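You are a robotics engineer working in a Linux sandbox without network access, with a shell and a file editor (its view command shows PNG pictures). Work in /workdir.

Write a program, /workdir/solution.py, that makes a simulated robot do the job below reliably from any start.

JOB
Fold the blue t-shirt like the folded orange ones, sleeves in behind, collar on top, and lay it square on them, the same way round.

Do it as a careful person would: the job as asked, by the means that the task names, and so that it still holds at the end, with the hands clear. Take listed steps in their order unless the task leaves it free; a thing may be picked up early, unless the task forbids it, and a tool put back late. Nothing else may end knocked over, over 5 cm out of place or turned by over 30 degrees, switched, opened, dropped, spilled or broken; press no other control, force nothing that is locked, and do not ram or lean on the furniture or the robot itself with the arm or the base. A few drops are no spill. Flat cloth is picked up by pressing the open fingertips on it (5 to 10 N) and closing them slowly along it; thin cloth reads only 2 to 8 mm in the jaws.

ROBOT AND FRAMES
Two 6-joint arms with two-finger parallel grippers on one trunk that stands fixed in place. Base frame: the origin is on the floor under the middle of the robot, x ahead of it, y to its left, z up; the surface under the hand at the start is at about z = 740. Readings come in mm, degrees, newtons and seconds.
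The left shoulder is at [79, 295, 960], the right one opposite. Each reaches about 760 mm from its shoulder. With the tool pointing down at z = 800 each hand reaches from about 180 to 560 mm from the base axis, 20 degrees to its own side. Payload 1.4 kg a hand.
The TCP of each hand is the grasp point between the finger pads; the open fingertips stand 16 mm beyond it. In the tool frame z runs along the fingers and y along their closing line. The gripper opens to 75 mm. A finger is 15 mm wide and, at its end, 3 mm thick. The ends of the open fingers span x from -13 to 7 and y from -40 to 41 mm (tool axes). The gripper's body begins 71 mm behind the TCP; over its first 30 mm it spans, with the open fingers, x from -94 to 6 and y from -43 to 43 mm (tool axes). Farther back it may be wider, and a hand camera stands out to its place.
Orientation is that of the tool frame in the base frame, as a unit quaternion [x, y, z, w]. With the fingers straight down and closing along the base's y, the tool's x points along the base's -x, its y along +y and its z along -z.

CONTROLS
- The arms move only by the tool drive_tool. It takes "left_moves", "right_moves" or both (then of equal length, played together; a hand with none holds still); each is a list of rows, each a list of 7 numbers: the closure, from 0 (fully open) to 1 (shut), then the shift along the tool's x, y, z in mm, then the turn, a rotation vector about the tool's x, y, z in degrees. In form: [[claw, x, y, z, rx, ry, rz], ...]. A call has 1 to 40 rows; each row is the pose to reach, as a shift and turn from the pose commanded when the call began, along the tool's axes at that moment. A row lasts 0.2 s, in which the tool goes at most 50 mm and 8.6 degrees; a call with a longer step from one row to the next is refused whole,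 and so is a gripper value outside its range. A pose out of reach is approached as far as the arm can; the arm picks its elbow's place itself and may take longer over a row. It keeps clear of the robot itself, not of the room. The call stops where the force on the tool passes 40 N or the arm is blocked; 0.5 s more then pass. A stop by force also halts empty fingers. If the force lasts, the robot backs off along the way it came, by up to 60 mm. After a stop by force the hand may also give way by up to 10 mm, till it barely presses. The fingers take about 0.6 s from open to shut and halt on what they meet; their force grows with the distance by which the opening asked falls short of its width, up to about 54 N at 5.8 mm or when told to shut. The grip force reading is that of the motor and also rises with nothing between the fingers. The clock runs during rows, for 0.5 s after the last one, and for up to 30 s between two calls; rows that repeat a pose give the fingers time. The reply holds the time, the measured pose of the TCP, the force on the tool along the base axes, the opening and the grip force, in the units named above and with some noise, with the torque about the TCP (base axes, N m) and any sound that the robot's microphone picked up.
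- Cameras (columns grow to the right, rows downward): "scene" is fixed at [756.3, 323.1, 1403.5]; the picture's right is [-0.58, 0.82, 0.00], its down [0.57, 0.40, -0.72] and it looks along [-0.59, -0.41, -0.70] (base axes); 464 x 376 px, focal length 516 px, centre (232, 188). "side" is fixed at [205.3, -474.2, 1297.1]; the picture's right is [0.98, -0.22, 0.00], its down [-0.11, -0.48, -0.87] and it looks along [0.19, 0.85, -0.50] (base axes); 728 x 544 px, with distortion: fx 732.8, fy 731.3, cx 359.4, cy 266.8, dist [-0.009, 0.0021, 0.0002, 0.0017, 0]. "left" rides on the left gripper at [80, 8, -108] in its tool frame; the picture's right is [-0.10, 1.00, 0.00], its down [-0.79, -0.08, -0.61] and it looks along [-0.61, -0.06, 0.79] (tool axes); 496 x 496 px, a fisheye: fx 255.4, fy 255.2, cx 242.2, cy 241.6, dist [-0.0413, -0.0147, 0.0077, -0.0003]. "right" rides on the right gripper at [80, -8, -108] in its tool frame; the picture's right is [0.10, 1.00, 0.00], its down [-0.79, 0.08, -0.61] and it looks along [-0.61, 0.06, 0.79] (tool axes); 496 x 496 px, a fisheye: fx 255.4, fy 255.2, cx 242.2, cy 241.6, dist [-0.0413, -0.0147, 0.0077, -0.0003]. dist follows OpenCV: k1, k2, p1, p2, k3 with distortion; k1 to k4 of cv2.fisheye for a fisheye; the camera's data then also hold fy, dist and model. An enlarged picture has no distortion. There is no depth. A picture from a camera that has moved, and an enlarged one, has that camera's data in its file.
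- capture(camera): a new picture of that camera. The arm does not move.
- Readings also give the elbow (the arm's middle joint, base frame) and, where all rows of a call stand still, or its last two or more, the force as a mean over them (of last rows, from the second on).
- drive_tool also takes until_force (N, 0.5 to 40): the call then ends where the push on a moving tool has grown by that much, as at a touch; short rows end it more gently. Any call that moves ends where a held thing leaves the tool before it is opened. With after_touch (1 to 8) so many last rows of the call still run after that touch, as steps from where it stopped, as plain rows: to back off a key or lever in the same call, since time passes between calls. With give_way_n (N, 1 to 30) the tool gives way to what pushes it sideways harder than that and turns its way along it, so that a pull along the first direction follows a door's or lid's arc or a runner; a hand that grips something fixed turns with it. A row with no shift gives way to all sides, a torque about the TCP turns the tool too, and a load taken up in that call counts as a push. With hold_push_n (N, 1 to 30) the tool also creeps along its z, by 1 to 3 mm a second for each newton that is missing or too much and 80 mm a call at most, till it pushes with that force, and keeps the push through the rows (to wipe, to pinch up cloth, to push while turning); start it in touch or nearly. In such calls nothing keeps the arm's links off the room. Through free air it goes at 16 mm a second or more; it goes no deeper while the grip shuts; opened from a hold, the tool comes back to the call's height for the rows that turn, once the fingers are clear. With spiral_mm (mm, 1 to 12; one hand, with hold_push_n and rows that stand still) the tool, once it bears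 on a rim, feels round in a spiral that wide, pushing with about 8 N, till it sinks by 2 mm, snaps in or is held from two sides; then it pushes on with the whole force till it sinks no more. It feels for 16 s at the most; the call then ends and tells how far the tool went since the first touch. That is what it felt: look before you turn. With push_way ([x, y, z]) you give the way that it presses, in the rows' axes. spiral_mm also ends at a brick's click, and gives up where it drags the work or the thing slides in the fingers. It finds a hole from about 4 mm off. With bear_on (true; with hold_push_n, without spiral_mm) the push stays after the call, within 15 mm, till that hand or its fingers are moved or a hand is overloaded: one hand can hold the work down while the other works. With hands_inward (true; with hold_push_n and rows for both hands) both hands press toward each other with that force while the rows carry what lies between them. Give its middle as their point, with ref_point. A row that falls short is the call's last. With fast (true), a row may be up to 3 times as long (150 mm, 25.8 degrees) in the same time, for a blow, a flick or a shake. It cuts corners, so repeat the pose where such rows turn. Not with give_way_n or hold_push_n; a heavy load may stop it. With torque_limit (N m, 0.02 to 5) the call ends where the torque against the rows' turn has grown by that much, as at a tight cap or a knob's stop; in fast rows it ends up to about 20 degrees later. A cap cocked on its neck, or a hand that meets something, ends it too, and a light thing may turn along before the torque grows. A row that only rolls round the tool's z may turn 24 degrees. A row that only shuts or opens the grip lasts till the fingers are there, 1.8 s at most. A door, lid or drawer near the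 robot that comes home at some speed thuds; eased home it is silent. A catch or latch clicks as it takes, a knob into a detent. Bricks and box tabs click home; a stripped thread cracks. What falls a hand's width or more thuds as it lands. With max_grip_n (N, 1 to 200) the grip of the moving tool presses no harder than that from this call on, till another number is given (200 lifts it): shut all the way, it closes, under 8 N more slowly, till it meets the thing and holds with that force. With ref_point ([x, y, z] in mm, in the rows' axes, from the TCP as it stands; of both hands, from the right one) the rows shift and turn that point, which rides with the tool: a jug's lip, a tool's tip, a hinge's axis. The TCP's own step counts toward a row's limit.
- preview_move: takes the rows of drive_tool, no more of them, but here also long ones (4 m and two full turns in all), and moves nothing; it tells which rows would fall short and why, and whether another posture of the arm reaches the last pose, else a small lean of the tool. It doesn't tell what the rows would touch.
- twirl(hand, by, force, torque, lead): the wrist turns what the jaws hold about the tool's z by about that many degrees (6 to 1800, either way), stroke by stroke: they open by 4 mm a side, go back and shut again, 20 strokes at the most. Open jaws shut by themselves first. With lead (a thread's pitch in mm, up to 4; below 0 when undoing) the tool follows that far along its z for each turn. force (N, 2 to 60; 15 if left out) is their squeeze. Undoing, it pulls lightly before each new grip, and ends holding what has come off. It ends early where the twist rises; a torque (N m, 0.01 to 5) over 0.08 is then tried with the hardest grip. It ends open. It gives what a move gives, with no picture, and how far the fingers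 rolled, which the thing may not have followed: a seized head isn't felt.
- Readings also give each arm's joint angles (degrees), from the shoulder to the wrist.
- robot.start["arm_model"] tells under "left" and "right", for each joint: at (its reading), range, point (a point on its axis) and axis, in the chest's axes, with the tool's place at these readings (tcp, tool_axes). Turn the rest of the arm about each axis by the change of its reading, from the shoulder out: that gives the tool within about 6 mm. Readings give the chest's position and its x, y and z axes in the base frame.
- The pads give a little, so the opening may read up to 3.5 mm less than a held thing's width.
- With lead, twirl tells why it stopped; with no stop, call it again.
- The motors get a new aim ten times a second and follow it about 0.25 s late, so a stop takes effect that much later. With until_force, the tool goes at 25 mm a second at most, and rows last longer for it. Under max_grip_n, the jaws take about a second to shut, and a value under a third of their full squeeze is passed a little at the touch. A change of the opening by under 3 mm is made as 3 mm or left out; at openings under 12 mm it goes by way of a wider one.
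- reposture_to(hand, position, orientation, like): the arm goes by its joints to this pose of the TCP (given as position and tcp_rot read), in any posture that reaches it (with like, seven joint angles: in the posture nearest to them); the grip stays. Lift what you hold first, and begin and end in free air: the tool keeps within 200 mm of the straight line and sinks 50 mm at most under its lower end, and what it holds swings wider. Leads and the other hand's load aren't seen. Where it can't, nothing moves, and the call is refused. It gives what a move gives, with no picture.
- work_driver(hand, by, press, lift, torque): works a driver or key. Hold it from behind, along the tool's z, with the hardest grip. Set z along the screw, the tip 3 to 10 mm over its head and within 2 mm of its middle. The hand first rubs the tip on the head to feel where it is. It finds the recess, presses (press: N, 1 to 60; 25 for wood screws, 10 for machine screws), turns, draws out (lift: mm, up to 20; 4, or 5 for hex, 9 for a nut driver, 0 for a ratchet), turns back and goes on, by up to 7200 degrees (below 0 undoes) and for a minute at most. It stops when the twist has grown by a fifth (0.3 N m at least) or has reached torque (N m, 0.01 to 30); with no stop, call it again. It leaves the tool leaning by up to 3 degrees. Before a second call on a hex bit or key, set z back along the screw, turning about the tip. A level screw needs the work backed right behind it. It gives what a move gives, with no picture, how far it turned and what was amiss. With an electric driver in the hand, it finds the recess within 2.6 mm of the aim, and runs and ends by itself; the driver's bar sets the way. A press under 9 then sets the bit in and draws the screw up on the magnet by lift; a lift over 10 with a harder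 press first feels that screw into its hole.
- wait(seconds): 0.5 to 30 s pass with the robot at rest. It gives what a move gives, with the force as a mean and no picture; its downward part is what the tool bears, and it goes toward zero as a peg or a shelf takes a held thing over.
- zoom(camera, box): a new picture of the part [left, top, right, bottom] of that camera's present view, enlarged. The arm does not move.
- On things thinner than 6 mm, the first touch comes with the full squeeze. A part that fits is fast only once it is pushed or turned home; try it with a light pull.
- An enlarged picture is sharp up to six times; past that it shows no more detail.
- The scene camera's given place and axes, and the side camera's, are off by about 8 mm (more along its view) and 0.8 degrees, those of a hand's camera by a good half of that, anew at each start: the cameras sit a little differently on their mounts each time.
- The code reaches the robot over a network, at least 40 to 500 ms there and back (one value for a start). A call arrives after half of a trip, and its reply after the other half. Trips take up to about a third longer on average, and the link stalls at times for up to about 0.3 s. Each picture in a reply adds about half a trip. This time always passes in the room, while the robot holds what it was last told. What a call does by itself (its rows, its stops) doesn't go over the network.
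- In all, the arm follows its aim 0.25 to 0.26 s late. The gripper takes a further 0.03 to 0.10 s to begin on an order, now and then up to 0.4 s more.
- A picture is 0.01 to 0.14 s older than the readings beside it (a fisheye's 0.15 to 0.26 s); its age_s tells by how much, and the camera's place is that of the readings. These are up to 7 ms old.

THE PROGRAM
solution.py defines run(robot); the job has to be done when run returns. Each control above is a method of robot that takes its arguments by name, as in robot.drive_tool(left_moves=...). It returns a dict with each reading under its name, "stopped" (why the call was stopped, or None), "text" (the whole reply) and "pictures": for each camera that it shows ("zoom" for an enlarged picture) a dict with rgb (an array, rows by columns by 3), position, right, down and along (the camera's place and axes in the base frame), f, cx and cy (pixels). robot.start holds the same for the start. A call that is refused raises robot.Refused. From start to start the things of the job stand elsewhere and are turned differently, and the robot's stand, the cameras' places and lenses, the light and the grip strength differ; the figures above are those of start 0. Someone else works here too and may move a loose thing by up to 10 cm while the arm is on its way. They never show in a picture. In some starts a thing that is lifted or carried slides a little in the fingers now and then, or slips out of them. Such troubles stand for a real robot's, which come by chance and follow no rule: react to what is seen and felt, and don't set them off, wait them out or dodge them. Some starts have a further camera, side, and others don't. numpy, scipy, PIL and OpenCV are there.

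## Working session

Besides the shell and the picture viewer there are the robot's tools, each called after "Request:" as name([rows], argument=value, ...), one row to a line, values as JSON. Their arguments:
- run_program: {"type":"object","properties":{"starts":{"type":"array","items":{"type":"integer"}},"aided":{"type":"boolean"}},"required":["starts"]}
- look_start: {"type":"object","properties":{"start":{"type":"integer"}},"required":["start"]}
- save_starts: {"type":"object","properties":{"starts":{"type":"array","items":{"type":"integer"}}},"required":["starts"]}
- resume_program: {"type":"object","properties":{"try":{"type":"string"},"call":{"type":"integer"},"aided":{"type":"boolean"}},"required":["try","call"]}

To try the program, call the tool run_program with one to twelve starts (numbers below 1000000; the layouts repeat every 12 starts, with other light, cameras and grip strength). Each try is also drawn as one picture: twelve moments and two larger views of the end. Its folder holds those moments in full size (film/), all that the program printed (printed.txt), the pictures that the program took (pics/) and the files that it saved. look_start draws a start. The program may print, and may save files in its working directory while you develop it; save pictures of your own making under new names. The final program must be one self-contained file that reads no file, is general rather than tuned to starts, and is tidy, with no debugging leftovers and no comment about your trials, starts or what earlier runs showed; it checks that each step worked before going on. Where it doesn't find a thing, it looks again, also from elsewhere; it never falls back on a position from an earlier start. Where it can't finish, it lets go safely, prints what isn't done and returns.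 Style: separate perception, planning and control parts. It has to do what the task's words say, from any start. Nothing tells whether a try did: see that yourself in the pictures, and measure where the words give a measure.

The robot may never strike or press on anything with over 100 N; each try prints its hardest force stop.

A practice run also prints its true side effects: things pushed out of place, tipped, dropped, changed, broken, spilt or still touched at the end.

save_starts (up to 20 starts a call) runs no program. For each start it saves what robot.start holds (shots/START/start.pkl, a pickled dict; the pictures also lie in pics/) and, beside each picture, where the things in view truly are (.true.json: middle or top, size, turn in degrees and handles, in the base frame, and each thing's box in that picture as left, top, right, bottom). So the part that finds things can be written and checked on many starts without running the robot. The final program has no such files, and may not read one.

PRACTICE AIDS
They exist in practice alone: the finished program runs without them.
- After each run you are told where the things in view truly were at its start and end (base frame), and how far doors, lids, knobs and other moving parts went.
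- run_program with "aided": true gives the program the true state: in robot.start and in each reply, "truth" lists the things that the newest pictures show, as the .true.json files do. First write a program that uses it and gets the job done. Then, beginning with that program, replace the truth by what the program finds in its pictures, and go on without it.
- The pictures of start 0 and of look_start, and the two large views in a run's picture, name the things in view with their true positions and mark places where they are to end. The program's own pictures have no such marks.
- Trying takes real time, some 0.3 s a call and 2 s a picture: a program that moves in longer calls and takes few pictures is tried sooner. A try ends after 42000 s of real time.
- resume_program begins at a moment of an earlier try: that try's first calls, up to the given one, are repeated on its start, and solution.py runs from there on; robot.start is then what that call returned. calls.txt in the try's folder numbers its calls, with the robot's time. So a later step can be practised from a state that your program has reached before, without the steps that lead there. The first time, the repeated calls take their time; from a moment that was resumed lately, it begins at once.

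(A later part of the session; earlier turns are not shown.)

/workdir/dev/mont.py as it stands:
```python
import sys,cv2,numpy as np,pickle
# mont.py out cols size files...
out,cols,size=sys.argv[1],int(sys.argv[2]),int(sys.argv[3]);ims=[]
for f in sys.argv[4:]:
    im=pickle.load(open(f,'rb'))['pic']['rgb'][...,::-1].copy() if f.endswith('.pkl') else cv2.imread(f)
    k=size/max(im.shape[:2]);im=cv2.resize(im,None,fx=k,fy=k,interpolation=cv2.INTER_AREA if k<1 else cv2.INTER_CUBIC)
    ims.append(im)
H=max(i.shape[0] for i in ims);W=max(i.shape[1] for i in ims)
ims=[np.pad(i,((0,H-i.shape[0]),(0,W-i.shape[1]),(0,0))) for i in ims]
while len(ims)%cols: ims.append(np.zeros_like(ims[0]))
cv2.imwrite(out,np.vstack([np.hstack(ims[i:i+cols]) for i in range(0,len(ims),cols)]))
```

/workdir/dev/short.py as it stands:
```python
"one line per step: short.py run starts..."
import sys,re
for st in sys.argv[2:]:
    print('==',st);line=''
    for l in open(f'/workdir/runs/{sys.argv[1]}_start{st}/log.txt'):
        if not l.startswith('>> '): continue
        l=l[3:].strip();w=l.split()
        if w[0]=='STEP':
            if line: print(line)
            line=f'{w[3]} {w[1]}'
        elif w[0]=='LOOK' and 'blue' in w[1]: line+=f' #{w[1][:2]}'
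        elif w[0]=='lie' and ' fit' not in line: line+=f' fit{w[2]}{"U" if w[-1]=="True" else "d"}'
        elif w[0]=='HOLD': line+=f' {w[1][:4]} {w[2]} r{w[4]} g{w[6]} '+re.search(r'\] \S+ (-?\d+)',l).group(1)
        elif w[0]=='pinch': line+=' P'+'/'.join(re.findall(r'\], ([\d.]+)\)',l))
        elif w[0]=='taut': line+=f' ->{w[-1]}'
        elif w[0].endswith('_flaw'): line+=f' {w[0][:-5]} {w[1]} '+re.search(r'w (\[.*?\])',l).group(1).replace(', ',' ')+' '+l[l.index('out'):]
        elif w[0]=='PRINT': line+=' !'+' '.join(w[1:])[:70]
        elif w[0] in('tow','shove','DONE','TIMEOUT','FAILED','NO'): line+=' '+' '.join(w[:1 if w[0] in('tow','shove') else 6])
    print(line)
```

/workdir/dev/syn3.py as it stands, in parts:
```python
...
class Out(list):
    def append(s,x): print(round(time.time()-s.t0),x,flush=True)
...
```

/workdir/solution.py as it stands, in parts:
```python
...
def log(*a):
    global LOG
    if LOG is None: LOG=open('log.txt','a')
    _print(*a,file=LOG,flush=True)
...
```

```bash
cd /workdir; cat src/e_legs.py
```

```text
# ======================================================================================
# Planning: the legs of looking, pinching, carrying and letting go
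# ======================================================================================

QUICK, BRISK, GENTLE, CREEP = 470.0, 235.0, 120.0, 47.0  # mm per second
WIDE, NARROW = 75.0, 55.0  # openings for pinching a corner and a fold
GRIP = NARROW / 2  # cloth that a pinch takes up on either side
STROKE = 35.0  # how far a hand that has let go strokes the held edge flat
CLEARANCE = 40.0  # between hanging cloth and the table
RUN_UP = 32.0  # how far from the pile a pushing hand comes down
DRAG_FRICTION = 0.4  # of the pile on the table
SHOVE_LAG, DRAG_LAG = 12.0, 20.0  # how far the pile trails the hand's aim
TAUT = 10.0  # by so much the soft arms are told to spread beyond the cloth between them
FOLDED_LENGTH = 246.0
HALF_HANG = FOLDED_LENGTH - WIDE / 2
SWEEP = [(25, -15, 80, 85, 90, 0), (5, -10, 85, 80, 70, 35), (10, 30, 60, 72, 90, -35), (-10, 15, 95, 55, 110, 0),
         (-60, -14, 85, 85, 90, -15), (35, 5, 85, 78, 100, 20)]  # joint angles from which to see the whole table


def survey_pose(hand, target):
    """High up and tipped so that the hand's camera has a clear view of the table toward `target`."""
    turn = min(-SIDE[hand] * outward(hand, target), 34.0)
    return pose_at(hand, np.array([turn, -16.0, 85.0, 85.0, 90.0, 0.0]))


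def parked(hand):
    """Out of the other arm's way."""
    return survey_pose(hand, shoulder(hand)[:2] + heading(15 * SIDE[hand]))


def overlook_pose(space, hand, target):
    """The pose from which the hand's camera sees all round `target` clear of the fingers, and most steeply."""
    way = outward(hand, target)
    radii, heights, tilts = (a.ravel() for a in np.meshgrid(np.arange(150, 620, 25), np.arange(180, 470, 40),
                                                            np.arange(0, 61, 10)))
    poses = sloping(hand, at_height(shoulder(hand)[:2] + radii[:, None] * heading(way), heights), way, tilts, 0)
    (seat, lens), axes = space.calibration.mounts[hand], axes_of(poses)
    lenses = (poses[:, :3] + axes @ seat)[:, None]
    rays = at_height(Rectangle(target, way, 350, 350).corners(), PILE_HEIGHT) - lenses
    seen = rays @ axes @ lens
    down = np.degrees(np.arctan2(seen[..., 1], seen[..., 2]))
    at_shelf = lenses + rays * (SHELF_HIGH[2] - lenses[..., 2:]) / rays[..., 2:]
    behind_shelf = np.minimum(SHELF_HIGH - at_shelf, at_shelf - SHELF_LOW)[..., :2].min(-1)
    costs = (np.maximum(abs(down + 28) - 20, 0).max(1) + 10 * unit(rays.mean(1))[:, 2]
             + np.maximum(behind_shelf, 0).max(1) / 4 + np.maximum(6 - space.room(hand, poses)[0].min(-1), 0) ** 2)
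    return poses[costs.argmin()]


@dataclass
class Span:
    """The line between the hands, or many such: its middle, the way it faces, its length and the hands' yaws on it."""
    middle: np.ndarray
    angle: float
    gap: float
    yaws: tuple = (0.0, 0.0)
    limit: float = 105.0  # how far a hand's yaw follows the line, from the way its arm points
    floor: float = 0.0  # the height of what lies under it
    tilts: tuple = (0.0, 0.0)  # of the hands, as they pinched
    toes: tuple = None  # of hands that face each other: by so much more they slope aloft, to keep the cloth from flaring
    low_limit: float = 180.0  # a closer limit near the table, where the shelf may be in the way

    @classmethod
    def between(cls, left, right):
        return cls((left + right) / 2, bearing(left - right) - 90, norm(left - right))

    @classmethod
    def held_by(cls, poses):
        span = cls.between(*(poses[hand][:2] for hand in HANDS))
        return replace(span, yaws=tuple(poses[hand][YAW] - span.angle for hand in HANDS),
                       tilts=tuple(poses[hand][TILT] for hand in HANDS))

    @property
    def skews(self):
        """By how much each hand's fingers are turned from the line, their inner side ahead."""
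        return wrap(np.add(self.yaws, 90), 180) * [1, -1]

    def place(self, hand, ahead=0.0):
        out = heading(self.angle)
        return self.middle + np.asarray(ahead)[..., None] * out + SIDE[hand] * self.gap / 2 * left_of(out)

    def moved(self, ahead=0.0, wider=0.0):
        return replace(self, middle=self.middle + ahead * heading(self.angle), gap=self.gap + wider)

    def pick(self, index):
        return replace(self, middle=self.middle[index], angle=self.angle[index])

    def poses(self, space, height):
        places, limit = [self.place(hand) for hand in HANDS], self.limit if height > 100 else min(self.limit, self.low_limit)
        yaws = [natural_yaw(hand, place, self.angle + yaw, limit) for hand, place, yaw in zip(HANDS, places, self.yaws)]
        if self.toes is not None:
            toes = np.clip((height - 50) / 110, 0, 1) * np.sin(np.radians(self.yaws)) * self.toes * [-1, 1]
            return space.settle_both(places, self.floor + height, yaws, self.tilts + toes)
        return {hand: space.settle(hand, place, self.floor + height, yaw) for hand, place, yaw in zip(HANDS, places, yaws)}


def withdrawn(hand, pose, rise):
    """Higher by `rise`, and nearer to the shoulder if the arm is stretched."""
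    out = pose[:2] - shoulder(hand)[:2]
    return pose + np.r_[-unit(out) * np.clip(norm(out) - 480, 0, rise), rise, 0, 0, 0]


def add_touch(route, poses, width, hover=100.0):
    """Down onto the cloth with open jaws, and press."""
    route.jaws(poses, width)
    route.move({hand: lifted(pose, hover) for hand, pose in poses.items()}, QUICK)
    route.move({hand: lifted(pose, 30) for hand, pose in poses.items()}, BRISK)
    route.move(poses, CREEP, exact=True)
    for share in (0.5, 1.0):
        route.jaws(poses, width, share * PINCH_FORCE)
        route.pause(1)


def add_pinch(route, poses, width, slide=(0.0, 0.0)):
    """Press and shut, sliding by `slide` to end at the poses. A hand that the other arm reaches over comes in low."""
    slide = np.r_[slide, 0, 0, 0, 0]
    starts = {hand: pose - slide for hand, pose in poses.items()}
    if len(poses) > 1 and arms_gap(*(route.space.room(hand, starts[hand])[1] for hand in HANDS)) < 45:
        near, far = sorted(HANDS, key=lambda hand: poses[hand][0])
        aside = starts[near] + [-10, 120 * SIDE[near], 0, 0, 0, 0]
        route.jaws(HANDS, width)
        route.move({near: lifted(aside, 130), far: lifted(starts[far], 150)}, QUICK)
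        route.move({near: lifted(aside, 60), far: lifted(starts[far], 90)}, BRISK)
        add_touch(route, starts, width, 45.0)
    else:
        add_touch(route, starts, width)
    for step in range(5):
        route.jaws(poses, width * (1 - step / 4), PINCH_FORCE + 0.5 * (step % 2))
        route.move({hand: pose + slide * min(step + 1, 4) / 4 for hand, pose in starts.items()}, exact=True)
    route.pause(1)
    route.jaws(poses, 0.0)


def add_second_bite(route, hands):
    """These jaws smooth out what they have pinched, press harder and shut again."""
    for share in (0.3, 0.6, 1.0, 1.0, 0.75, 0.5, 0.25, 0.0, 0.0):
        route.jaws(HANDS, 0.0, FIRM_FORCE)
        route.jaws(hands, share * WIDE, FIRM_FORCE)
        route.pause(1)


def add_lift(route, height, wider=-4.0, toes=None):
    """Straight up with what both hands have pinched."""
    held = replace(Span.held_by({hand: route.end(hand) for hand in HANDS}), limit=180.0, toes=toes).moved(wider=wider)
    route.move({hand: placed(route.end(hand), held.place(hand), route.end(hand)[2] - TABLE_Z + 60) for hand in HANDS}, BRISK)
    route.move(held.poses(route.space, height), BRISK)


def add_carry(route, span, height, speed):
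    """Bring what both hands have lifted to `span`, turning it on the way."""
    start, low = Span.held_by({hand: route.end(hand) for hand in HANDS}), route.end("left")[2] - TABLE_Z
    end = Span.held_by(span.poses(route.space, height))
    turn = wrap(end.angle - start.angle)
    rolls = np.add(end.yaws, end.angle) - np.add(start.yaws, start.angle) - turn
    for share in (0.25, 0.5, 0.75, 1.0):
        now = Span(start.middle + share * (span.middle - start.middle), start.angle + share * turn, span.gap,
                   start.yaws + share * rolls, 180.0, tilts=start.tilts + share * np.subtract(end.tilts, start.tilts),
                   toes=None if span.toes is None else (0.0, 0.0))
        route.move(now.poses(route.space, low + (span.floor + height - low) * min(1.5 * share, 1)), speed)


def add_hanging(route, lay, height):
    """Lift the pinched shirt till it hangs free over the middle of its lay; returns the span there."""
    add_lift(route, 80)
    span = replace(lay.span.moved(0.45 * lay.travel), gap=route.gap)
    add_carry(route, span, height, QUICK)
    return span


def add_shakes(route, span, height, count=2):
    here = span.poses(route.space, height)
    for ahead in (55, -55) * count:
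        route.move({hand: placed(here[hand], span.place(hand, ahead), height) for hand in HANDS}, 600.0)


def add_lay(route, span, travel, hang, rest, clearance=CLEARANCE, stroke=STROKE):
    """Let the hanging cloth's end touch down `travel` ahead of `span`, draw it out from there and let go."""
    way = np.sign(travel)
    route.move(span.moved(travel).poses(route.space, hang + clearance), 1.5 * BRISK)
    route.pause(2)
    for ahead, height, speed in ((travel, hang, 200), (travel - 80 * way, hang - 50, 200), (55 * way, 50, 215), (0, rest, GENTLE)):
        route.move(span.moved(ahead).poses(route.space, height), speed)
    add_release(route, HANDS, -way * heading(span.angle), stroke)


def add_spreading(route, lay, hold):
    """Bring the hanging shirt to where its lay begins, and lay it out."""
    add_carry(route, lay.span.moved(lay.travel), hold.hang + CLEARANCE, 1.5 * BRISK)
    add_lay(route, lay.span, lay.travel, hold.hang, 8 if hold.lengthwise else 13, stroke=hold.stroke)


def add_tuck(route, span, way):
    """Raise the pinched fold toward the body, which lies `way` of it, till the wing hangs; then lay it on the wing."""
    for ahead, height, speed in ((23, 75, BRISK), (73, 140, BRISK), (154, 176, BRISK), (154, 176, 0), (154, 136, BRISK),
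                                 (48, 48, 190), (-2, 10, GENTLE)):
        if speed:
            route.move(span.moved(way * ahead, 12).poses(route.space, height), speed)
        else:
            route.pause(2)
    add_release(route, HANDS, -way * heading(span.angle))


def add_halving(route, lay):
    """Lift the strip by its middle and lay it down doubled."""
    add_lift(route, HALF_HANG - 10, TAUT, lay.span.toes)
    add_carry(route, lay.span.moved(lay.travel), HALF_HANG + 30, BRISK)
    add_lay(route, lay.span, lay.travel, HALF_HANG, 15, 30)


def add_stacking(route, held, lay, hang):
    """Peel the folded shirt off the table by its fold, and lay it on the pile, its collar first."""
    for ahead, height in ((15, 55), (70, 130), (130, hang - 15)):
        route.move(held.moved(ahead, TAUT).poses(route.space, height), BRISK)
    add_carry(route, lay.span.moved(lay.travel - 20), hang + 25, BRISK)
    add_lay(route, lay.span, lay.travel, hang, 15, 15)


def backed(pose):
    """The pose of a shoving hand before it meets the pile."""
    return pose + np.concatenate([RUN_UP * heading(pose[..., YAW]), 0 * pose[..., 2:]], -1)


def add_probe(route, hand, pose, width):
    """One hand comes down at the pose and presses there, while the other keeps out of the way."""
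    route.jaws([hand], width)
    route.swing({hand: route.space.settle(hand, pose[:2], 130, pose[YAW]), OTHER[hand]: parked(OTHER[hand])}, QUICK)
    add_touch(route, {hand: pose}, width, 45.0)


def add_shove(route, hand, poses):
    """The fingers skim the table, push the pile's lowest shirt through the poses and draw back."""
    route.move({hand: backed(poses[0])}, CREEP, exact=True)
    for pose in poses:
        route.move({hand: pose}, 70.0, exact=True)
    route.pause(2)
    last = backed(poses[-1]) + [0, 0, 0, 0, 6, 0]
    route.move({hand: lifted(last, 10)}, GENTLE)
    route.move({hand: route.space.settle(hand, last[:2], 130, last[YAW])}, BRISK)


def add_drag(route, hand, poses):
    """The open fingers press on the pile's top, so that its shirts stick together, and take it along through the poses.
    They cease to pull before they cease to press."""
    way = unit(poses[-1][:2] - poses[0][:2])
    add_probe(route, hand, poses[0], OPENING)
    for push, share in ((FIRM_FORCE, 0.0), (DRAG_FORCE, 0.0), (DRAG_FORCE, 0.0), (DRAG_FORCE, 0.5), (DRAG_FORCE, 1.0)):
        route.jaws([hand], OPENING, push, share * DRAG_FRICTION * push * way)
        route.pause(1)
    for pose in poses:
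        route.move({hand: pose}, 70.0, exact=True)
    route.pause(2)
    route.jaws([hand], OPENING, DRAG_FORCE)
    route.shift([hand], np.r_[-0.8 * DRAG_LAG * way, 0], CREEP)
    for share in (1.0, 0.75, 0.5, 0.25, 0.0):
        route.jaws([hand], OPENING, share * DRAG_FORCE)
        route.pause(1)
    route.move({hand: withdrawn(hand, route.end(hand), 10)}, BRISK)
    route.shift([hand], [0, 0, 30], BRISK)
    route.move({hand: withdrawn(hand, route.end(hand), 70)}, BRISK)


def add_tow(route, hand, stops):
    """Draw the pinched edge through `stops`, each a place, a height and the way in which the edge then leads."""
    yaw = route.end(hand)[YAW] - stops[0][2]
    for place, height, way in stops[1:]:
        route.move({hand: route.space.settle(hand, place, height, natural_yaw(hand, place, yaw + way, 105))}, 140.0)
    add_release(route, [hand], heading(stops[-1][2]))


def add_release(route, hands, away, stroke=STROKE, width=40.0):
    """Open so that the inner finger stays put, and stroke the held edge down with it."""
    for opening, slide in ((0.0, width / 4), (width / 2, width / 4), (width, 0.0)):
        route.jaws(hands, opening)
        route.shift(hands, np.r_[slide * away, 0])
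    route.shift(hands, np.r_[stroke * away, 0], 2 * CREEP)
    route.shift(hands, [0, 0, 30], BRISK)
    route.move({hand: withdrawn(hand, route.end(hand), 60) for hand in hands}, 1.5 * BRISK)


def add_retreat(route, apart):
    """The empty hands rise clear of the table, each drawing so far to its own side."""
    starts = {hand: route.end(hand) for hand in HANDS}
    for height, aside in ((45, 0.0), (130, apart)):
        route.move({hand: placed(pose, pose[:2] + [0, aside * SIDE[hand]], max(height, pose[2] - TABLE_Z))
                    for hand, pose in starts.items()}, BRISK)


def add_plain_lay(route, lay):
    """Both hands lay down what hangs from them, turned as suits their arms."""
    span = replace(lay.span, gap=route.gap, limit=0.0)
    add_carry(route, span.moved(0.6 * lay.travel), 470, BRISK)
    add_lay(route, span, lay.travel - 30, 420, 13)


def add_lowering(route, hand, span, shakes=0):
    """One hand, alone with the hanging shirt, draws it down along the span so that each hand can reach one end."""
    route.jaws([OTHER[hand]], OPENING)
    route.move({OTHER[hand]: parked(OTHER[hand])}, QUICK)
    far, near, top = span.place(OTHER[hand]), span.place(hand), span.gap + CLEARANCE
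    way = unit(far - near)
    swings = [(span.middle + ahead * way, top, 600.0) for ahead in (-55, 55) * shakes]
    for place, height, speed in ((route.end(hand)[:2], 400, BRISK), (span.middle, top, 1.5 * BRISK), *swings,
                                 (far, top, BRISK), (far, span.gap, GENTLE), (near + 50 * way, 55, BRISK), (near, 20, GENTLE)):
        out = place - shoulder(hand)[:2]
        place = shoulder(hand)[:2] + unit(out) * np.clip(norm(out), 280, 590 if height > 100 else 660)
        route.move({hand: route.space.settle(hand, place, height, natural_yaw(hand, place, route.end(hand)[YAW], 30))}, speed)
    route.jaws([hand], OPENING)
    route.pause(2)
    route.move({hand: withdrawn(hand, route.end(hand), 100)}, BRISK)
```

```bash
cd /workdir/dev; python3 short.py 049 220 | grep -v "stack\|inspect\|restore" | cut -c1-110; cd ../runs/049_start220; python3 /workdir/dev/mont.py /tmp/m.png 7 280 $(ls top_*blue.png | awk -F_ '$2>=41 && $2<=69')
```

```text
== 220
28 spread #02 fit299d outl 7.9 r1 g-0.0 173 P8.6/4.2 ->404
52 spread #03 fit394d outl 5.7 r0 g0.0 396 P4.4/4.9 ->490
70 spread #04 fit610d hem 2.8 r0 g-0.0 299 P2.9/4.2 ->307
86 spread #05 fit892U seam 1.5 r0 g-1.0 392 P3.2/2.7 ->390
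102 spread #06 fit614U fold 0.3 r0 g-1.0 399 P4.6/6.1 ->437
118 tuck #07 fit776U !flaws [0.3 0.6 0.1 0. 0.2] -3.0 -8.0 P1.9/3.2
128 halve #08 strip 0.5 [211 194 189 187 147] out 12 fill 0.85 print [74, 4] crease 0 P6.1/6.3
334 fetch #41 P9.1
346 spread #43 fit273d NO HOLD
356 fetch P6.7
364 spread #44 fit377d outl 5.9 r2 g0.0 372 P5.5/6.1 ->403
380 spread #45 fit311U outl 6.3 r1 g-0.0 308 P6.7/6.3 ->342
396 spread #46 fit313d hem 3.8 r0 g-0.0 219 P8.4/6.5 ->250
414 spread #47 fit407d outl 5.9 r1 g0.0 245 P6.1/6.5 ->432
436 spread #48 fit447d hem 3.1 r0 g-0.0 285 P8.4/4.6 ->283
452 spread #49 fit596d seam 1.6 r1 g-1.0 325 P39.7/39.7 !spread: left hand would fall short: row 9 (row 9: the
461 spread #50 fit601d seam 1.7 r1 g-1.0 324 P4.6/8.0 !spread: left hand would fall short: row 2 (row 2: the a
473 spread #51 fit580d seam 2.2 r1 g-1.0 328 P3.2/4.8 ->346
489 spread #52 fit262U outl 5.1 r1 g-0.0 327 P5.3/3.6 ->377
507 spread #53 fit468d seam 2.5 r0 g-1.0 385 P3.4/5.7 ->420
523 spread #54 fit425U fold 2.0 r0 g-1.0 395 P4.4/4.0 ->441
541 tuck #55 fit676U !flaws [0.8 0.5 0.3 0.1 0.3] -21.0 -26.0
547 spread fit676U fold 0.2 r0 g-1.0 406 P4.0/3.0 ->447
557 tuck #56 fit708U !flaws [0.2 0.5 0.2 0.1 0.1] -4.0 -6.0 P2.9/3.4
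567 halve #57 strip 1.19 [213 206 202 199 159] out 10 fill 0.88 print [71, -21] crease 0
573 spread fit465U seam 5.1 r1 g-1.0 366 P6.3/7.8 ->367
583 spread #58 fit302U outl 5.7 r0 g-0.0 398 P5.3/3.6 ->431
601 spread #59 fit480d seam 5.0 r2 g-1.0 340 P6.8/3.2 ->370
617 spread #60 fit173U outl 6.1 r5 g-0.0 280 P8.0/7.0 ->371
635 spread #61 fit420d hem 3.1 r0 g-0.0 274 P5.3/6.1 ->275
651 spread #62 fit677d seam 3.5 r10 g-1.0 367 P4.0/3.0 ->356
667 spread #63 fit380U outl 5.2 r1 g-0.0 286 P5.9/2.9 ->313
685 spread #64 fit435d seam 2.6 r0 g-1.0 356 P3.0/3.6 ->441
703 spread #65 fit555U fold 0.6 r0 g-1.0 411 P3.0/4.0 ->450
719 tuck #66 fit783U !flaws [ 0.6 0.6 0.1 0.1 -0.2] 25.0 -3.0 P3.6/5.5
729 halve #67 strip 1.0 [199 176 167 168 177] out 24 fill 0.82 print [66, -2] crease 12 !halve: the edge of th
737 halve #68 strip 1.13 [199 170 165 169 176] out 22 fill 0.84 print [69, -3] crease 0 !halve: the edge of th
745 halve #69 strip 1.12 [197 168 165 167 175] out 21 fill 0.84 print [69, -3] crease 0 !halve: the edge of th
753 spread #70 fit348U outl 6.5 r0 g0.0 417 P6.3/5.3 ->416
769 spread #71 fit354U outl 4.8 r0 g0.0 377 P4.0/4.6 ->495
789 spread #72 fit282d hem 3.5 r0 g-0.0 282 P3.6/6.5 ->320
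805 spread #73 fit758d seam 1.8 r1 g-1.0 317 P3.4/3.4 !spread: a hand fell short !letting go: left hand would 
818 spread #74 fit773d seam 1.5 r0 g-1.0 370 P3.0/4.0 ->394
834 spread #75 fit326d outl 5.1 r0 g-0.0 355 P5.3/4.8 ->395
850 spread #76 fit321d outl 5.6 r0 g-0.0 331 P5.9/3.8 ->527
872 spread #77 fit357U outl 5.8 r1 g0.0 206 P2.3/3.6 ->217
888 spread #78 fit365d outl 5.7 r0 g-0.0 325 P5.5/3.4 ->384
906 spread #79 fit409d outl 5.2 r1 g-0.0 351
912 fetch P4.6
920 spread #80 fit368d outl 6.0 r1 g-0.0 430 P4.6/1.5 ->501
938 spread #81 fit410d outl 4.6 r0 g0.0 339 P6.3/7.0 ->366
954 spread #82 fit236d hem 4.2 r0 g-0.0 245 P4.9/4.0 ->301
972 spread #83 fit430U seam 1.8 r0 g-1.0 319 P4.4/3.2 ->402
990 spread #84 fit510U outl 6.0 r14 g0.0 278 P6.8/8.0 ->305
1006 spread #85 fit384U outl 5.5 r1 g-0.0 329 P4.4/2.9 ->470
1026 spread #86 fit422d seam 4.3 r1 g-1.0 356 P4.2/1.9 ->384
1042 spread #87 fit63U outl 5.9 r3 g-0.0 258 P3.4/4.2 ->398
1064 spread #88 fit479d seam 2.2 r0 g-1.0 389 P2.7/2.9 ->466
1082 spread #89 fit419d outl 5.7 r2 g-0.6 255 P6.7/6.5 ->248
1098 spread #90 fit393d hem 5.9 r1 g-0.0 258 P5.5/3.4 ->423 TIMEOUT
```

View /tmp/m.png

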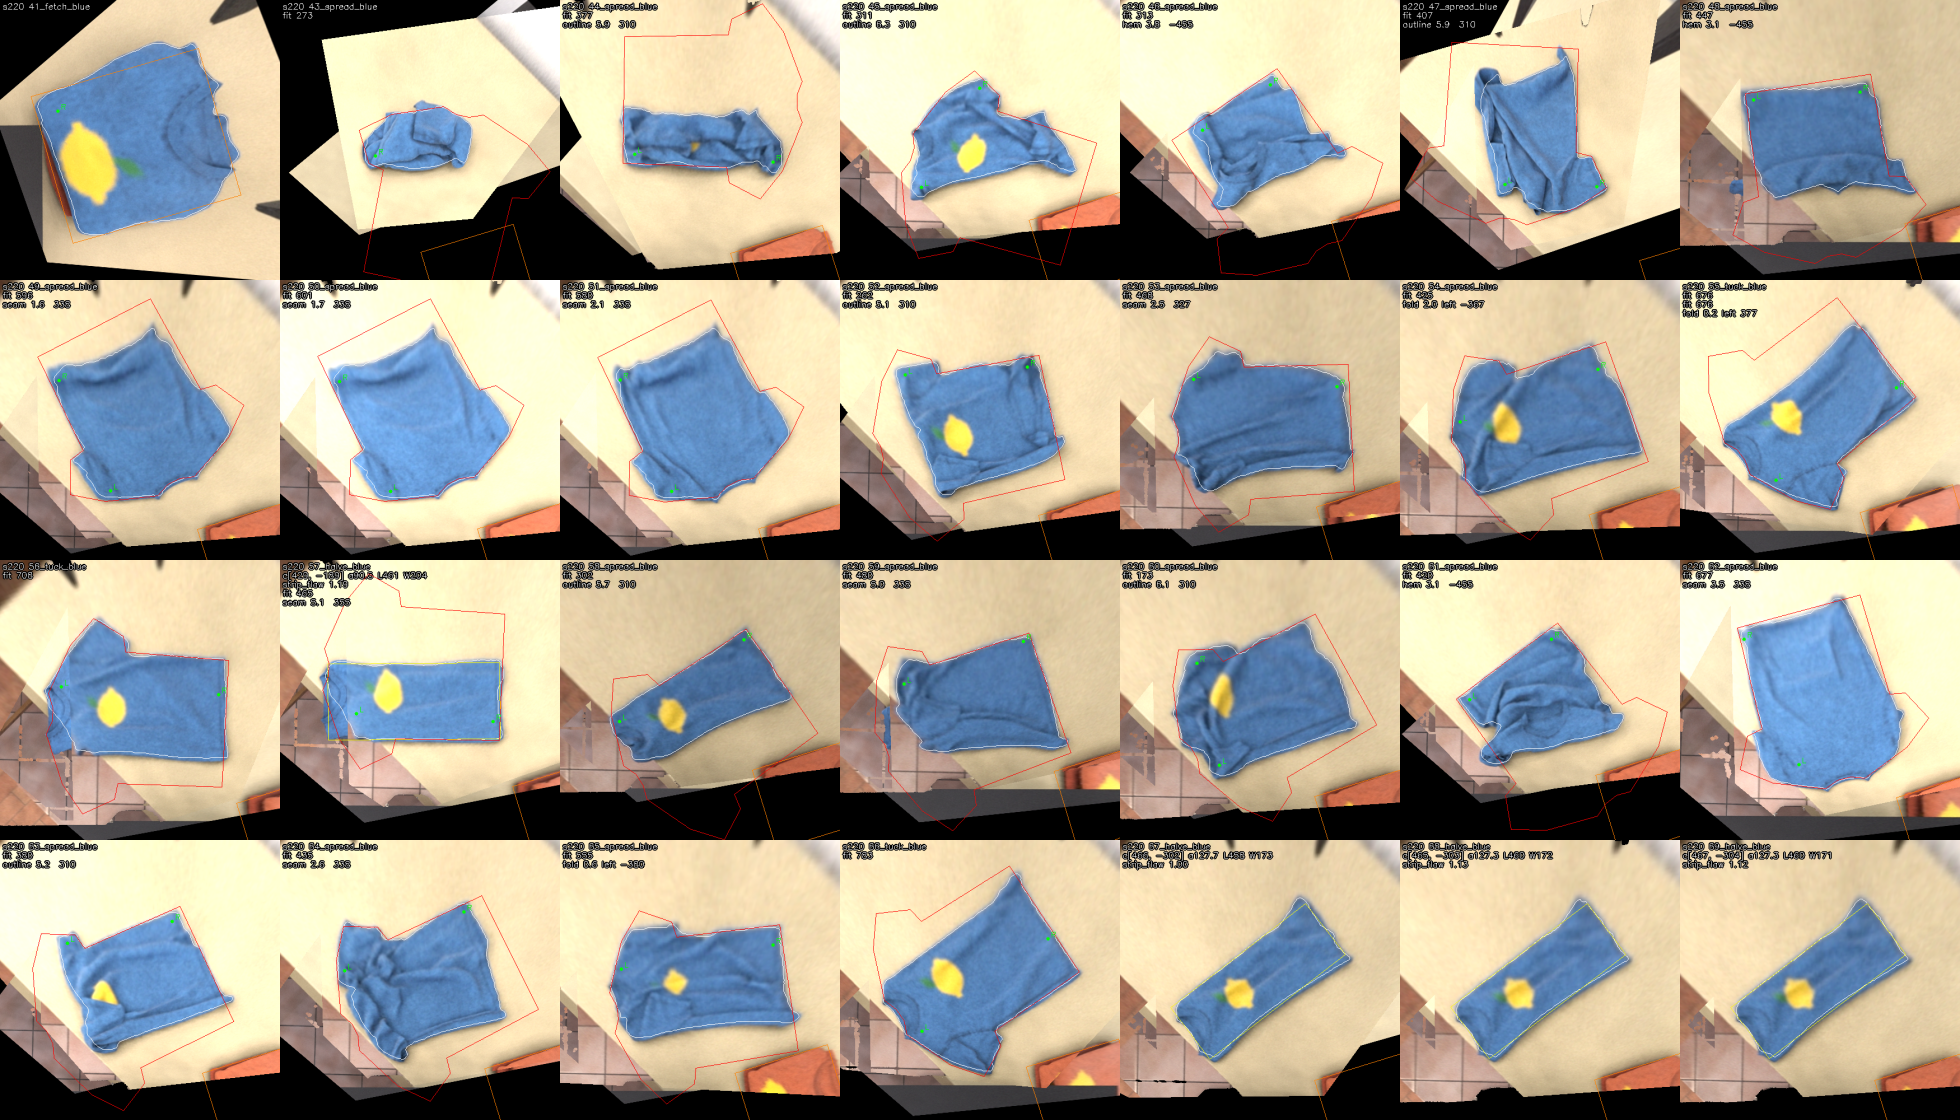

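```bash
cd /workdir; sed -n 284,386p src/f_steps.py
```

```text
        self.reach = functools.partial(holding_reach, bare_space(space.calibration))
        self.reach_past_pile = functools.partial(holding_reach, Space(space.calibration, space.pile))

    def home(self):
        """A good place to lay the shirt, however it is held."""
        return self.lay(Hold("outline"), 400.0, 1)

    def fold_costs(self):
        """With the collar at either hand, the costs of making the first long fold trailing ahead and toward the robot."""
        return {hand: [self.lay(Hold("fold", hang=WING_HANG + TOP_FOLD, collar=hand), 425.0, trail).cost for trail in (1, -1)]
                for hand in HANDS}

    def collar_hand(self):
        """The side on which the collar has to lie for the folds; as a rule that toward the robot's middle."""
        return min(HANDS, key=lambda hand: np.mean(self.fold_costs[hand]) + SIDE[hand] * self.home.span.middle[1] / 300)

    def handicap(self, hold):
        """The cost of a hold that leaves the collar on the other side."""
        return (hold.upper_hand != self.collar_hand) * abs(hold.upright) * TURNABOUT_COST * (3 if hold.kind == "fold" else 1)

    @staticmethod
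    def _spans(gap, turns, step):
        angle, x, y = (a.ravel() for a in np.meshgrid(turns, np.arange(80.0, 720, step), np.arange(-640.0, 641, step)))
        return Span(np.c_[x, y], angle, gap)

    def _lay_costs(self, hold, spans, trail, yaws):
        """For each span, the cost and the travel of laying there; `yaws` gives a hand's choice of yaws at a place."""
        def cost(height, ahead):
            return sum(self.reach(hand, height).cost(place, *yaws(hand, place))
                       for hand in HANDS for place in [spans.place(hand, trail * ahead)])

        hang, (shortfall, twist) = hold.hang, hold.leeway
        travels = hang + np.array([25.0, 0, -25, -55, -90, -130])
        starts = np.array([cost(50 * round(hang / 50 + 0.4), travel) + ((hang + 25 - travel) / shortfall) ** 2
                           + brushing(spans.moved(trail * travel), twist) for travel in travels])
        cloth = Rectangle(spans.moved(trail * 0.37 * hang).middle, spans.angle, 0.84 * hang, spans.gap + 30)
        costs = cost(12, 0) + cost(12, -20 - hold.stroke) + starts.min(0) + overhang(self.table, cloth.corners()).sum(0)
        if self.space.pile:
            costs += crowding(swept(spans, trail, hang), self.space.pile)
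        return costs, trail * travels[starts.argmin(0)]

    def _pinch_costs(self, spans, *closings):
        return sum(self.reach_past_pile(hand, 0).cost(place, *(closing + turn for closing in closings for turn in (90, -90)))
                   + 4 * overhang(self.table, place, 25) for hand in HANDS for place in [spans.place(hand)])

    def _sequels(self, hold, spans, trail):
        """Where the hands may pinch next after a lay at these spans, with the play that they have there and a cost."""
        if hold.kind == "hem":
            across = spans.angle + 90 * SIDE[self.collar_hand]
            return [(Span(spans.place(hand, 5 - gap / 2), across, gap), 30, (410 - gap) / 35) for hand in HANDS for gap in (410, 385, 360)]
        if hold.kind == "seam" and self.handicap(hold):
            hem = spans.moved(wider=10).place(OTHER[hold.upper_hand], 140 * trail)
            return [(Span(hem, spans.angle + turn, 290), 60, 0.0) for turn in (90, -90)]
        if hold.lengthwise:
            beyond = hold.hang - SLEEVE_TIP[0] + TOP_FOLD - (15 if hold.collar else 0)
            return [(spans.moved(trail * beyond, 425 - spans.gap), 0, 0.0)]
        return [(spans.moved(trail * 300, 320 - spans.gap), 60, 0.0)]

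    def lay(self, hold, gap, trail):
        """Where to lay the held shirt so that the hold which is likely to follow is in reach."""
        spans = self._spans(gap, np.arange(-60.0, 61, 5), 20)
        costs, travels = self._lay_costs(hold, spans, trail, lambda hand, place: (
            (spans.angle + 90, spans.angle - 90) if hold.lengthwise else [outward(hand, place)]))
        sequels = self._sequels(hold, spans, trail)
        reaches = np.array([extra + self._pinch_costs(after, *(after.angle + np.c_[-play:play + 1:30])) for after, play, extra in sequels])
        costs += (0.3 if hold.kind == "outline" else 1.0) * reaches.min(0)
        if not hold.collar:
            costs += sum(np.interp(self.table.outside(spans.place(hand)), [-35, 10], [0, BRINK_COST]) for hand in HANDS)

        def closeness(i):
            """What it costs besides that the arms come close to each other in the next pinch."""
            if hold.collar:
                middle = spans.pick(i).moved(trail * (HEM_FOLD - GRIP)).middle
                return min(self.halving_cost(middle, spans.angle[i] + 90 * SIDE[hold.collar]), TOWING_COST)
            if len(sequels) == 1:
                return 0.0
            return min(cheapest(reaches[:, i] - reaches[:, i].min(), lambda k: self._pinch_cost(sequels[k][0].pick(i), sequels[k][1]) / 3, 3)[1], 4.0)

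        index, cost = cheapest(costs, closeness, 1500 if hold.collar else 100)
        return Lay(spans.pick(index), travels[index], cost)

    def _pinch_cost(self, span, play):
        """The cost of both hands pinching at this span, with some room for the cloth lying a little elsewhere."""
        return np.mean([min(self.space.together([span.place(hand, off) for hand in HANDS], [span.angle] * 2, play)[0], 12)
                        for off in (-18, 18)])

    def spreading(self, lie, holds, start):
        """The best of these holds that is in reach, the poses that pinch it, and its lay."""
        holds = [either for hold in holds for either in (hold, hold.swapped())]
        costs = [hold.cost + self.handicap(hold) for hold in holds]
        plan = functools.lru_cache(None)(lambda i: self._hanging(holds[i], lie.survey.face_up, start))
        index, cost = cheapest(costs, lambda i: plan(i)[0] / 5, 400) if holds else (0, np.inf)
        return plan(index)[1] if cost < np.inf else None

    def _hanging(self, hold, face_up, start):
        """The effort of taking this hold and of laying the shirt down from it, and the plan for that."""
        span, play = Span.between(*hold.spots), {"fold": 20, "seam": 40}.get(hold.kind, 60)
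        if abs(wrap(span.angle)) > 125 or not self.space.together(hold.spots, hold.closings, play)[1]:
            return np.inf, None
        hold = replace(hold, collar=hold.upper_hand if hold.kind == "fold" else None)
```

```bash
cd /workdir/dev; cat > sps.py <<'EOF'
"strip -> packet -> first stack"
import sys,re,glob,numpy as np
num=lambda s:np.array([float(x) for x in re.findall(r'-?\d+\.?\d*',s)])
I=lambda a:','.join(str(int(round(x))) for x in a)
def P(l):
    m=re.match(r">> \w+ ([\d.]+) w (\[.*?\]) bounds (\[\[.*?\]\]) out (-?\d+) fill ([\d.]+) print (\[.*?\]) crease (\d+)",l)
    if not m: return None
    b=num(m[3]);return dict(f=float(m[1]),w=num(m[2]),L=b[2]-b[0],W=b[3]-b[1],o=int(m[4]),fill=float(m[5]),p=num(m[6]),c=int(m[7]))
R=[]
for run in sys.argv[1:]:
  for d in sorted(glob.glob(f'/workdir/runs/{run}*')):
    cur=None;step=None
    for l in open(d+'/log.txt'):
        if not l.startswith('>>'): continue
        if l.startswith('>> STEP'):
            step=l.split()[2]
            if step in('spread','fetch'): cur=None
        elif l.startswith('>> strip_flaw') and P(l):
            if cur is None: cur=dict(id=d[14:].replace('start',''));R.append(cur)
            cur['s']=P(l)
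        elif l.startswith('>> pinch') and cur and step in('halve','stack'): cur['t'+step]=re.findall(r'\], ([\d.]+)\)',l)
        elif l.startswith('>> packet_flaw') and cur and P(l):
            if step=='stack': cur['p']=P(l)
            elif step=='inspect': cur.setdefault('i',P(l))
if __name__=='__main__':
  for r in sorted(R,key=lambda r:r['s']['w'][2]):
    s=r['s'];t=f"{r['id']} S{s['f']:.1f} {I(s['w'])} o{s['o']}"
    if 'p' not in r and s['f']<1: continue
    for k,n in(('p','halve'),('i','stack')):
        if k in r: s=r[k];t+=f" |{'/'.join(r.get('t'+n,[]))} {s['f']:.2f} {I(s['w'][[0,2,4]])} {s['L']:.0f}x{s['W']:.0f} o{s['o']} f{s['fill']*100:.0f} c{s['c']}"
    print(t)
EOF
python3 sps.py 046 047 048 049
```

```text
049_220 S1.1 197,168,165,167,175 o21
049_219 S1.0 201,182,167,170,175 o25
049_221 S1.1 203,180,170,169,175 o25
048_185 S1.1 203,178,171,170,174 o27
049_216 S0.7 192,180,172,170,171 o15 |6.7/6.4 0.72 180,189,174 238x192 o4 f93 c0 |7.4/6.4 0.68 183,203,201 236x210 o10 f91 c25
049_219 S1.1 214,185,172,168,177 o25
049_222 S0.9 201,173,174,176,184 o22 |5.2/4.8 3.31 188,213,214 253x225 o8 f87 c1325
048_182 S0.7 198,185,175,175,180 o16 |6.0/7.3 1.04 189,191,194 252x196 o6 f92 c6 |6.2/8.3 0.82 188,203,218 246x217 o10 f88 c0
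049_217 S0.7 204,189,175,173,182 o18 |6.8/8.9 0.75 180,183,205 248x203 o14 f89 c0 |7.0/6.7 1.02 183,212,235 246x233 o15 f85 c0
049_225 S0.7 199,185,175,170,167 o17 |5.4/6.2 0.81 173,191,195 249x203 o12 f88 c0 |6.2/8.5 0.72 182,201,208 241x212 o8 f89 c0
049_221 S0.8 204,189,176,172,169 o20 |7.2/6.7 0.61 178,195,180 247x197 o7 f91 c0 |7.7/6.7 0.88 178,196,203 249x212 o13 f87 c188
049_226 S0.6 197,184,176,181,184 o12 |7.3/8.8 0.84 180,205,222 244x223 o14 f87 c0 |6.3/7.0 0.79 191,219,216 249x224 o9 f88 c144
049_227 S0.8 194,179,176,171,164 o16 |8.7/7.8 1.15 180,206,192 245x234 o21 f83 c69 |7.0/6.7 1.04 178,207,220 241x226 o12 f84 c100
049_227 S0.8 200,199,176,176,181 o18 |6.1/6.4 0.56 174,189,185 242x192 o4 f92 c19 |6.1/6.4 1.01 184,213,227 248x230 o14 f85 c106
048_180 S0.6 207,191,177,175,177 o14 |8.6/6.6 0.67 182,207,207 244x209 o6 f90 c0 |6.6/6.2 1.03 188,218,227 242x235 o12 f85 c6
048_191 S0.6 203,187,180,180,184 o15 |7.0/6.5 0.53 192,194,196 237x203 o6 f92 c0 |6.8/3.4 1.21 196,222,242 231x240 o11 f88 c0
048_181 S0.4 196,189,181,180,182 o9 |6.6/6.6 2.30 190,222,177 241x226 o11 f90 c919
048_208 S0.7 203,187,181,184,125 o16 |5.6/5.9 0.65 199,217,212 248x228 o7 f90 c206 |7.9/8.9 1.00 205,227,191 256x232 o11 f85 c238
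049_222 S0.6 201,184,181,186,200 o11 |7.4/8.1 0.60 192,204,189 258x205 o6 f92 c169 |6.7/3.3 0.84 189,222,230 249x232 o10 f87 c81
049_224 S0.5 200,187,181,177,181 o11 |5.2/6.7 0.54 185,196,196 232x202 o9 f92 c19 |7.0/5.9 0.88 182,207,182 255x210 o6 f87 c69
049_219 S0.6 208,195,184,185,189 o15 |10.2/13.4 0.73 201,203,196 248x219 o7 f91 c219 |6.6/6.2 0.60 196,206,213 236x216 o9 f91 c0
048_191 S0.5 197,190,185,178,180 o13 |6.5/7.8 0.98 184,197,165 260x203 o12 f85 c106 |6.1/8.4 1.26 192,223,207 248x235 o19 f86 c100
048_209 S0.5 200,190,185,185,192 o11 |6.8/6.5 0.43 188,196,192 235x197 o4 f93 c0 |6.5/7.3 0.72 192,217,211 241x220 o6 f89 c175
049_227 S0.8 217,197,185,185,183 o20 |6.1/6.7 0.65 189,199,194 245x199 o5 f92 c0 |6.4/6.1 0.86 190,215,223 243x225 o8 f87 c6
048_188 S0.8 197,186,186,181,194 o12 |6.2/6.6 0.83 184,206,223 235x224 o16 f88 c19 |6.6/6.2 0.76 187,213,220 247x223 o9 f89 c194
048_200 S0.5 206,193,186,178,180 o11 |6.9/6.9 0.69 192,208,216 232x216 o7 f90 c88 |6.6/6.3 0.97 195,214,206 243x225 o9 f88 c219
049_218 S0.6 203,190,186,182,186 o14 |7.0/6.5 0.74 191,204,214 242x223 o12 f89 c0 |8.0/6.5 0.77 193,220,233 249x230 o8 f89 c119
049_227 S0.3 197,191,186,184,189 o6 |5.5/7.2 0.61 187,199,212 240x213 o7 f91 c38 |5.8/6.1 1.13 190,228,215 242x239 o12 f87 c169
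049_222 S0.7 198,189,188,185,187 o7 |8.1/7.0 2.66 191,211,177 248x219 o8 f87 c1062
049_220 S0.5 211,194,189,187,147 o12 |6.1/6.3 1.00 188,210,230 240x227 o15 f85 c206 |5.9/8.4 1.57 197,212,221 242x239 o24 f82 c156
048_185 S0.6 209,194,190,189,197 o15 |7.3/6.2 0.72 197,221,220 240x234 o10 f89 c94 |6.4/6.8 0.78 198,223,209 243x229 o11 f89 c131
048_196 S0.4 205,193,190,188,145 o8 |6.4/6.7 0.80 187,208,205 239x210 o4 f92 c6 |6.7/6.1 0.98 197,219,224 263x231 o11 f85 c25
048_197 S1.0 222,197,190,189,187 o25 |6.7/6.7 0.83 192,206,207 243x223 o20 f88 c0 |7.2/7.2 0.67 201,215,222 234x225 o7 f90 c0
048_208 S0.7 212,196,190,187,143 o16 |6.6/6.9 1.98 196,231,217 246x248 o28 f84 c794
048_208 S1.0 216,191,190,183,181 o24
048_181 S0.6 201,186,193,196,198 o8 |6.6/6.4 0.69 199,212,203 250x217 o9 f90 c0 |6.6/6.8 0.64 196,225,218 241x226 o4 f90 c38
049_223 S0.8 202,197,194,192,191 o8 |6.3/7.0 0.65 197,215,221 242x222 o7 f92 c0 |7.0/5.5 0.67 197,220,229 234x228 o6 f91 c0
048_197 S0.9 215,199,198,193,190 o15 |7.0/5.5 0.66 201,207,225 232x223 o13 f90 c38 |7.0/7.2 1.89 202,238,250 237x261 o19 f84 c162
049_220 S1.2 213,206,202,199,159 o10
```

```bash
cd /workdir/dev; grep -h "^>> shove\|^>> pile c\|^>> under\|STEP [ir]\|PRINT [a-z]*:" ../runs/049_start224/log.txt | sed 's/Pusher(hand=//;s/width=//;s/ L2[0-9][0-9] W2[0-9][0-9]//g' | cut -c1-200; for r in 044 045 046 047 048 049; do for d in ../runs/${r}_start*; do grep "^>> STEP\|^>> DONE" $d/log.txt | awk '{printf "%s ", ($2=="DONE")?"D"$3:substr($3,1,2)}' | grep -o "in in \(in \)*\(re \)*[a-zA-Z]*" | sed "s/re //g;s/^/$(basename $d) /"; done; done | tr '\n' ';'
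```

```text
>> pile c[104, -689] a-30.7 slip [0, 0]
>> pile c[103, -689] a-30.9 slip [0, 0]
>> shove 'right', 0, tilt=-12, lean=22, cost=1.5) from c[103, -689] a-30.9 to c[201, -694] a0.9 goal c[336, -560] a64.6 [-50, -690, 740, -211, -12, 22] [90, -781, 740, -175, -12, 22]
>> pile c[197, -684] a5.1 slip [-1, -4]
>> shove 'right', 75.0, tilt=-14, lean=0, cost=0.0) from c[197, -684] a5.1 to c[375, -580] a43.3 goal c[451, -388] a81.5 [72, -739, 740, -175, -14, 0] [323, -693, 740, -134, -14, 0]
>> pile c[393, -592] a43.6 slip [-4, -6]
>> shove Dragger(hand='right', tilt=15, ahead=-10, cost=4.5) from c[393, -592] a43.6 to c[359, -517] a28.5 goal c[384, -277] a-16.5 [376, -622, 781, -45, 15, 0] [329, -520, 781, -59, 15, 0]
>> pile c[339, -504] a29.0 slip [0, -5]
>> shove 'right', 75.0, tilt=-14, lean=0, cost=0.0) from c[339, -504] a29.0 to c[274, -541] a42.6 goal c[274, -541] a42.6 [442, -428, 740, 29, -14, 0] [343, -447, 740, 45, -14, 0]
>> pile c[283, -540] a45.6 slip [-5, -6]
>> shove 'right', 75.0, tilt=-14, lean=0, cost=0.0) from c[283, -540] a45.6 to c[353, -416] a39.1 goal c[437, -301] a32.6 [217, -651, 740, -134, -14, 0] [281, -509, 740, -141, -14, 0]
>> pile c[362, -426] a42.6 slip [-3, -6]
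>> shove 'right', 75.0, tilt=-14, lean=0, cost=0.0) from c[362, -426] a42.6 to c[441, -316] a30.3 goal c[441, -316] a30.3 [286, -528, 740, -137, -14, 0] [351, -389, 740, -151, -14, 0]
>> pile c[446, -331] a34.2 slip [-7, -2]
>> STEP inspect call 402 t 883.4
>> under c[446, -331] a34.2 -> c[446, -331] a34.2
>> STEP restore call 410 t 889.1
>> under c[448, -331] a34.2 -> c[448, -331] a34.2
>> shove 'right', 0, tilt=-12, lean=10, cost=1.0) from c[448, -331] a34.2 to c[454, -448] a-4.0 goal c[274, -579] a-80.4 [446, -191, 740, 121, -12, -10] [542, -355, 740, 82, -12, -10]
>> STEP restore call 422 t 908.3
>> under c[439, -433] a-19.7 -> c[439, -433] a-19.7
>> shove 'right', 75.0, tilt=-14, lean=0, cost=0.0) from c[439, -433] a-19.7 to c[340, -564] a-42.2 goal c[199, -647] a-64.7 [510, -335, 740, 70, -14, 0] [437, -512, 740, 46, -14, 0]
>> STEP restore call 434 t 926.5
>> under c[357, -559] a-46.3 -> c[357, -559] a-46.3
>> shove 'right', 75.0, tilt=-14, lean=0, cost=0.0) from c[357, -559] a-46.3 to c[156, -660] a-56.5 goal c[156, -660] a-56.5 [463, -502, 740, 44, -14, 0] [259, -628, 740, 33, -14, 0]
>> STEP restore call 446 t 945.2
>> under c[183, -673] a-56.4 -> c[183, -673] a-56.4
>> shove 'right', 75.0, tilt=-14, lean=0, cost=0.0) from c[183, -673] a-56.4 to c[115, -704] a-39.4 goal c[115, -704] a-39.4 [279, -607, 740, 34, -14, 0] [173, -616, 740, 53, -14, 0]
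>> STEP restore call 458 t 961.8
>> under c[142, -709] a-35.6 -> c[142, -709] a-35.6
>> STEP restore call 466 t 967.7
>> under c[142, -708] a-35.5 -> c[142, -708] a-35.5
048_start180 in in DNone;048_start191 in in fe;048_start191 in in in ;048_start196 in in in fe;049_start217 in in DNone;049_start220 in in in fe;049_start222 in in in fe;049_start227 in in in fe;049_start227 in in in fe;049_start227 in in in fe;
```

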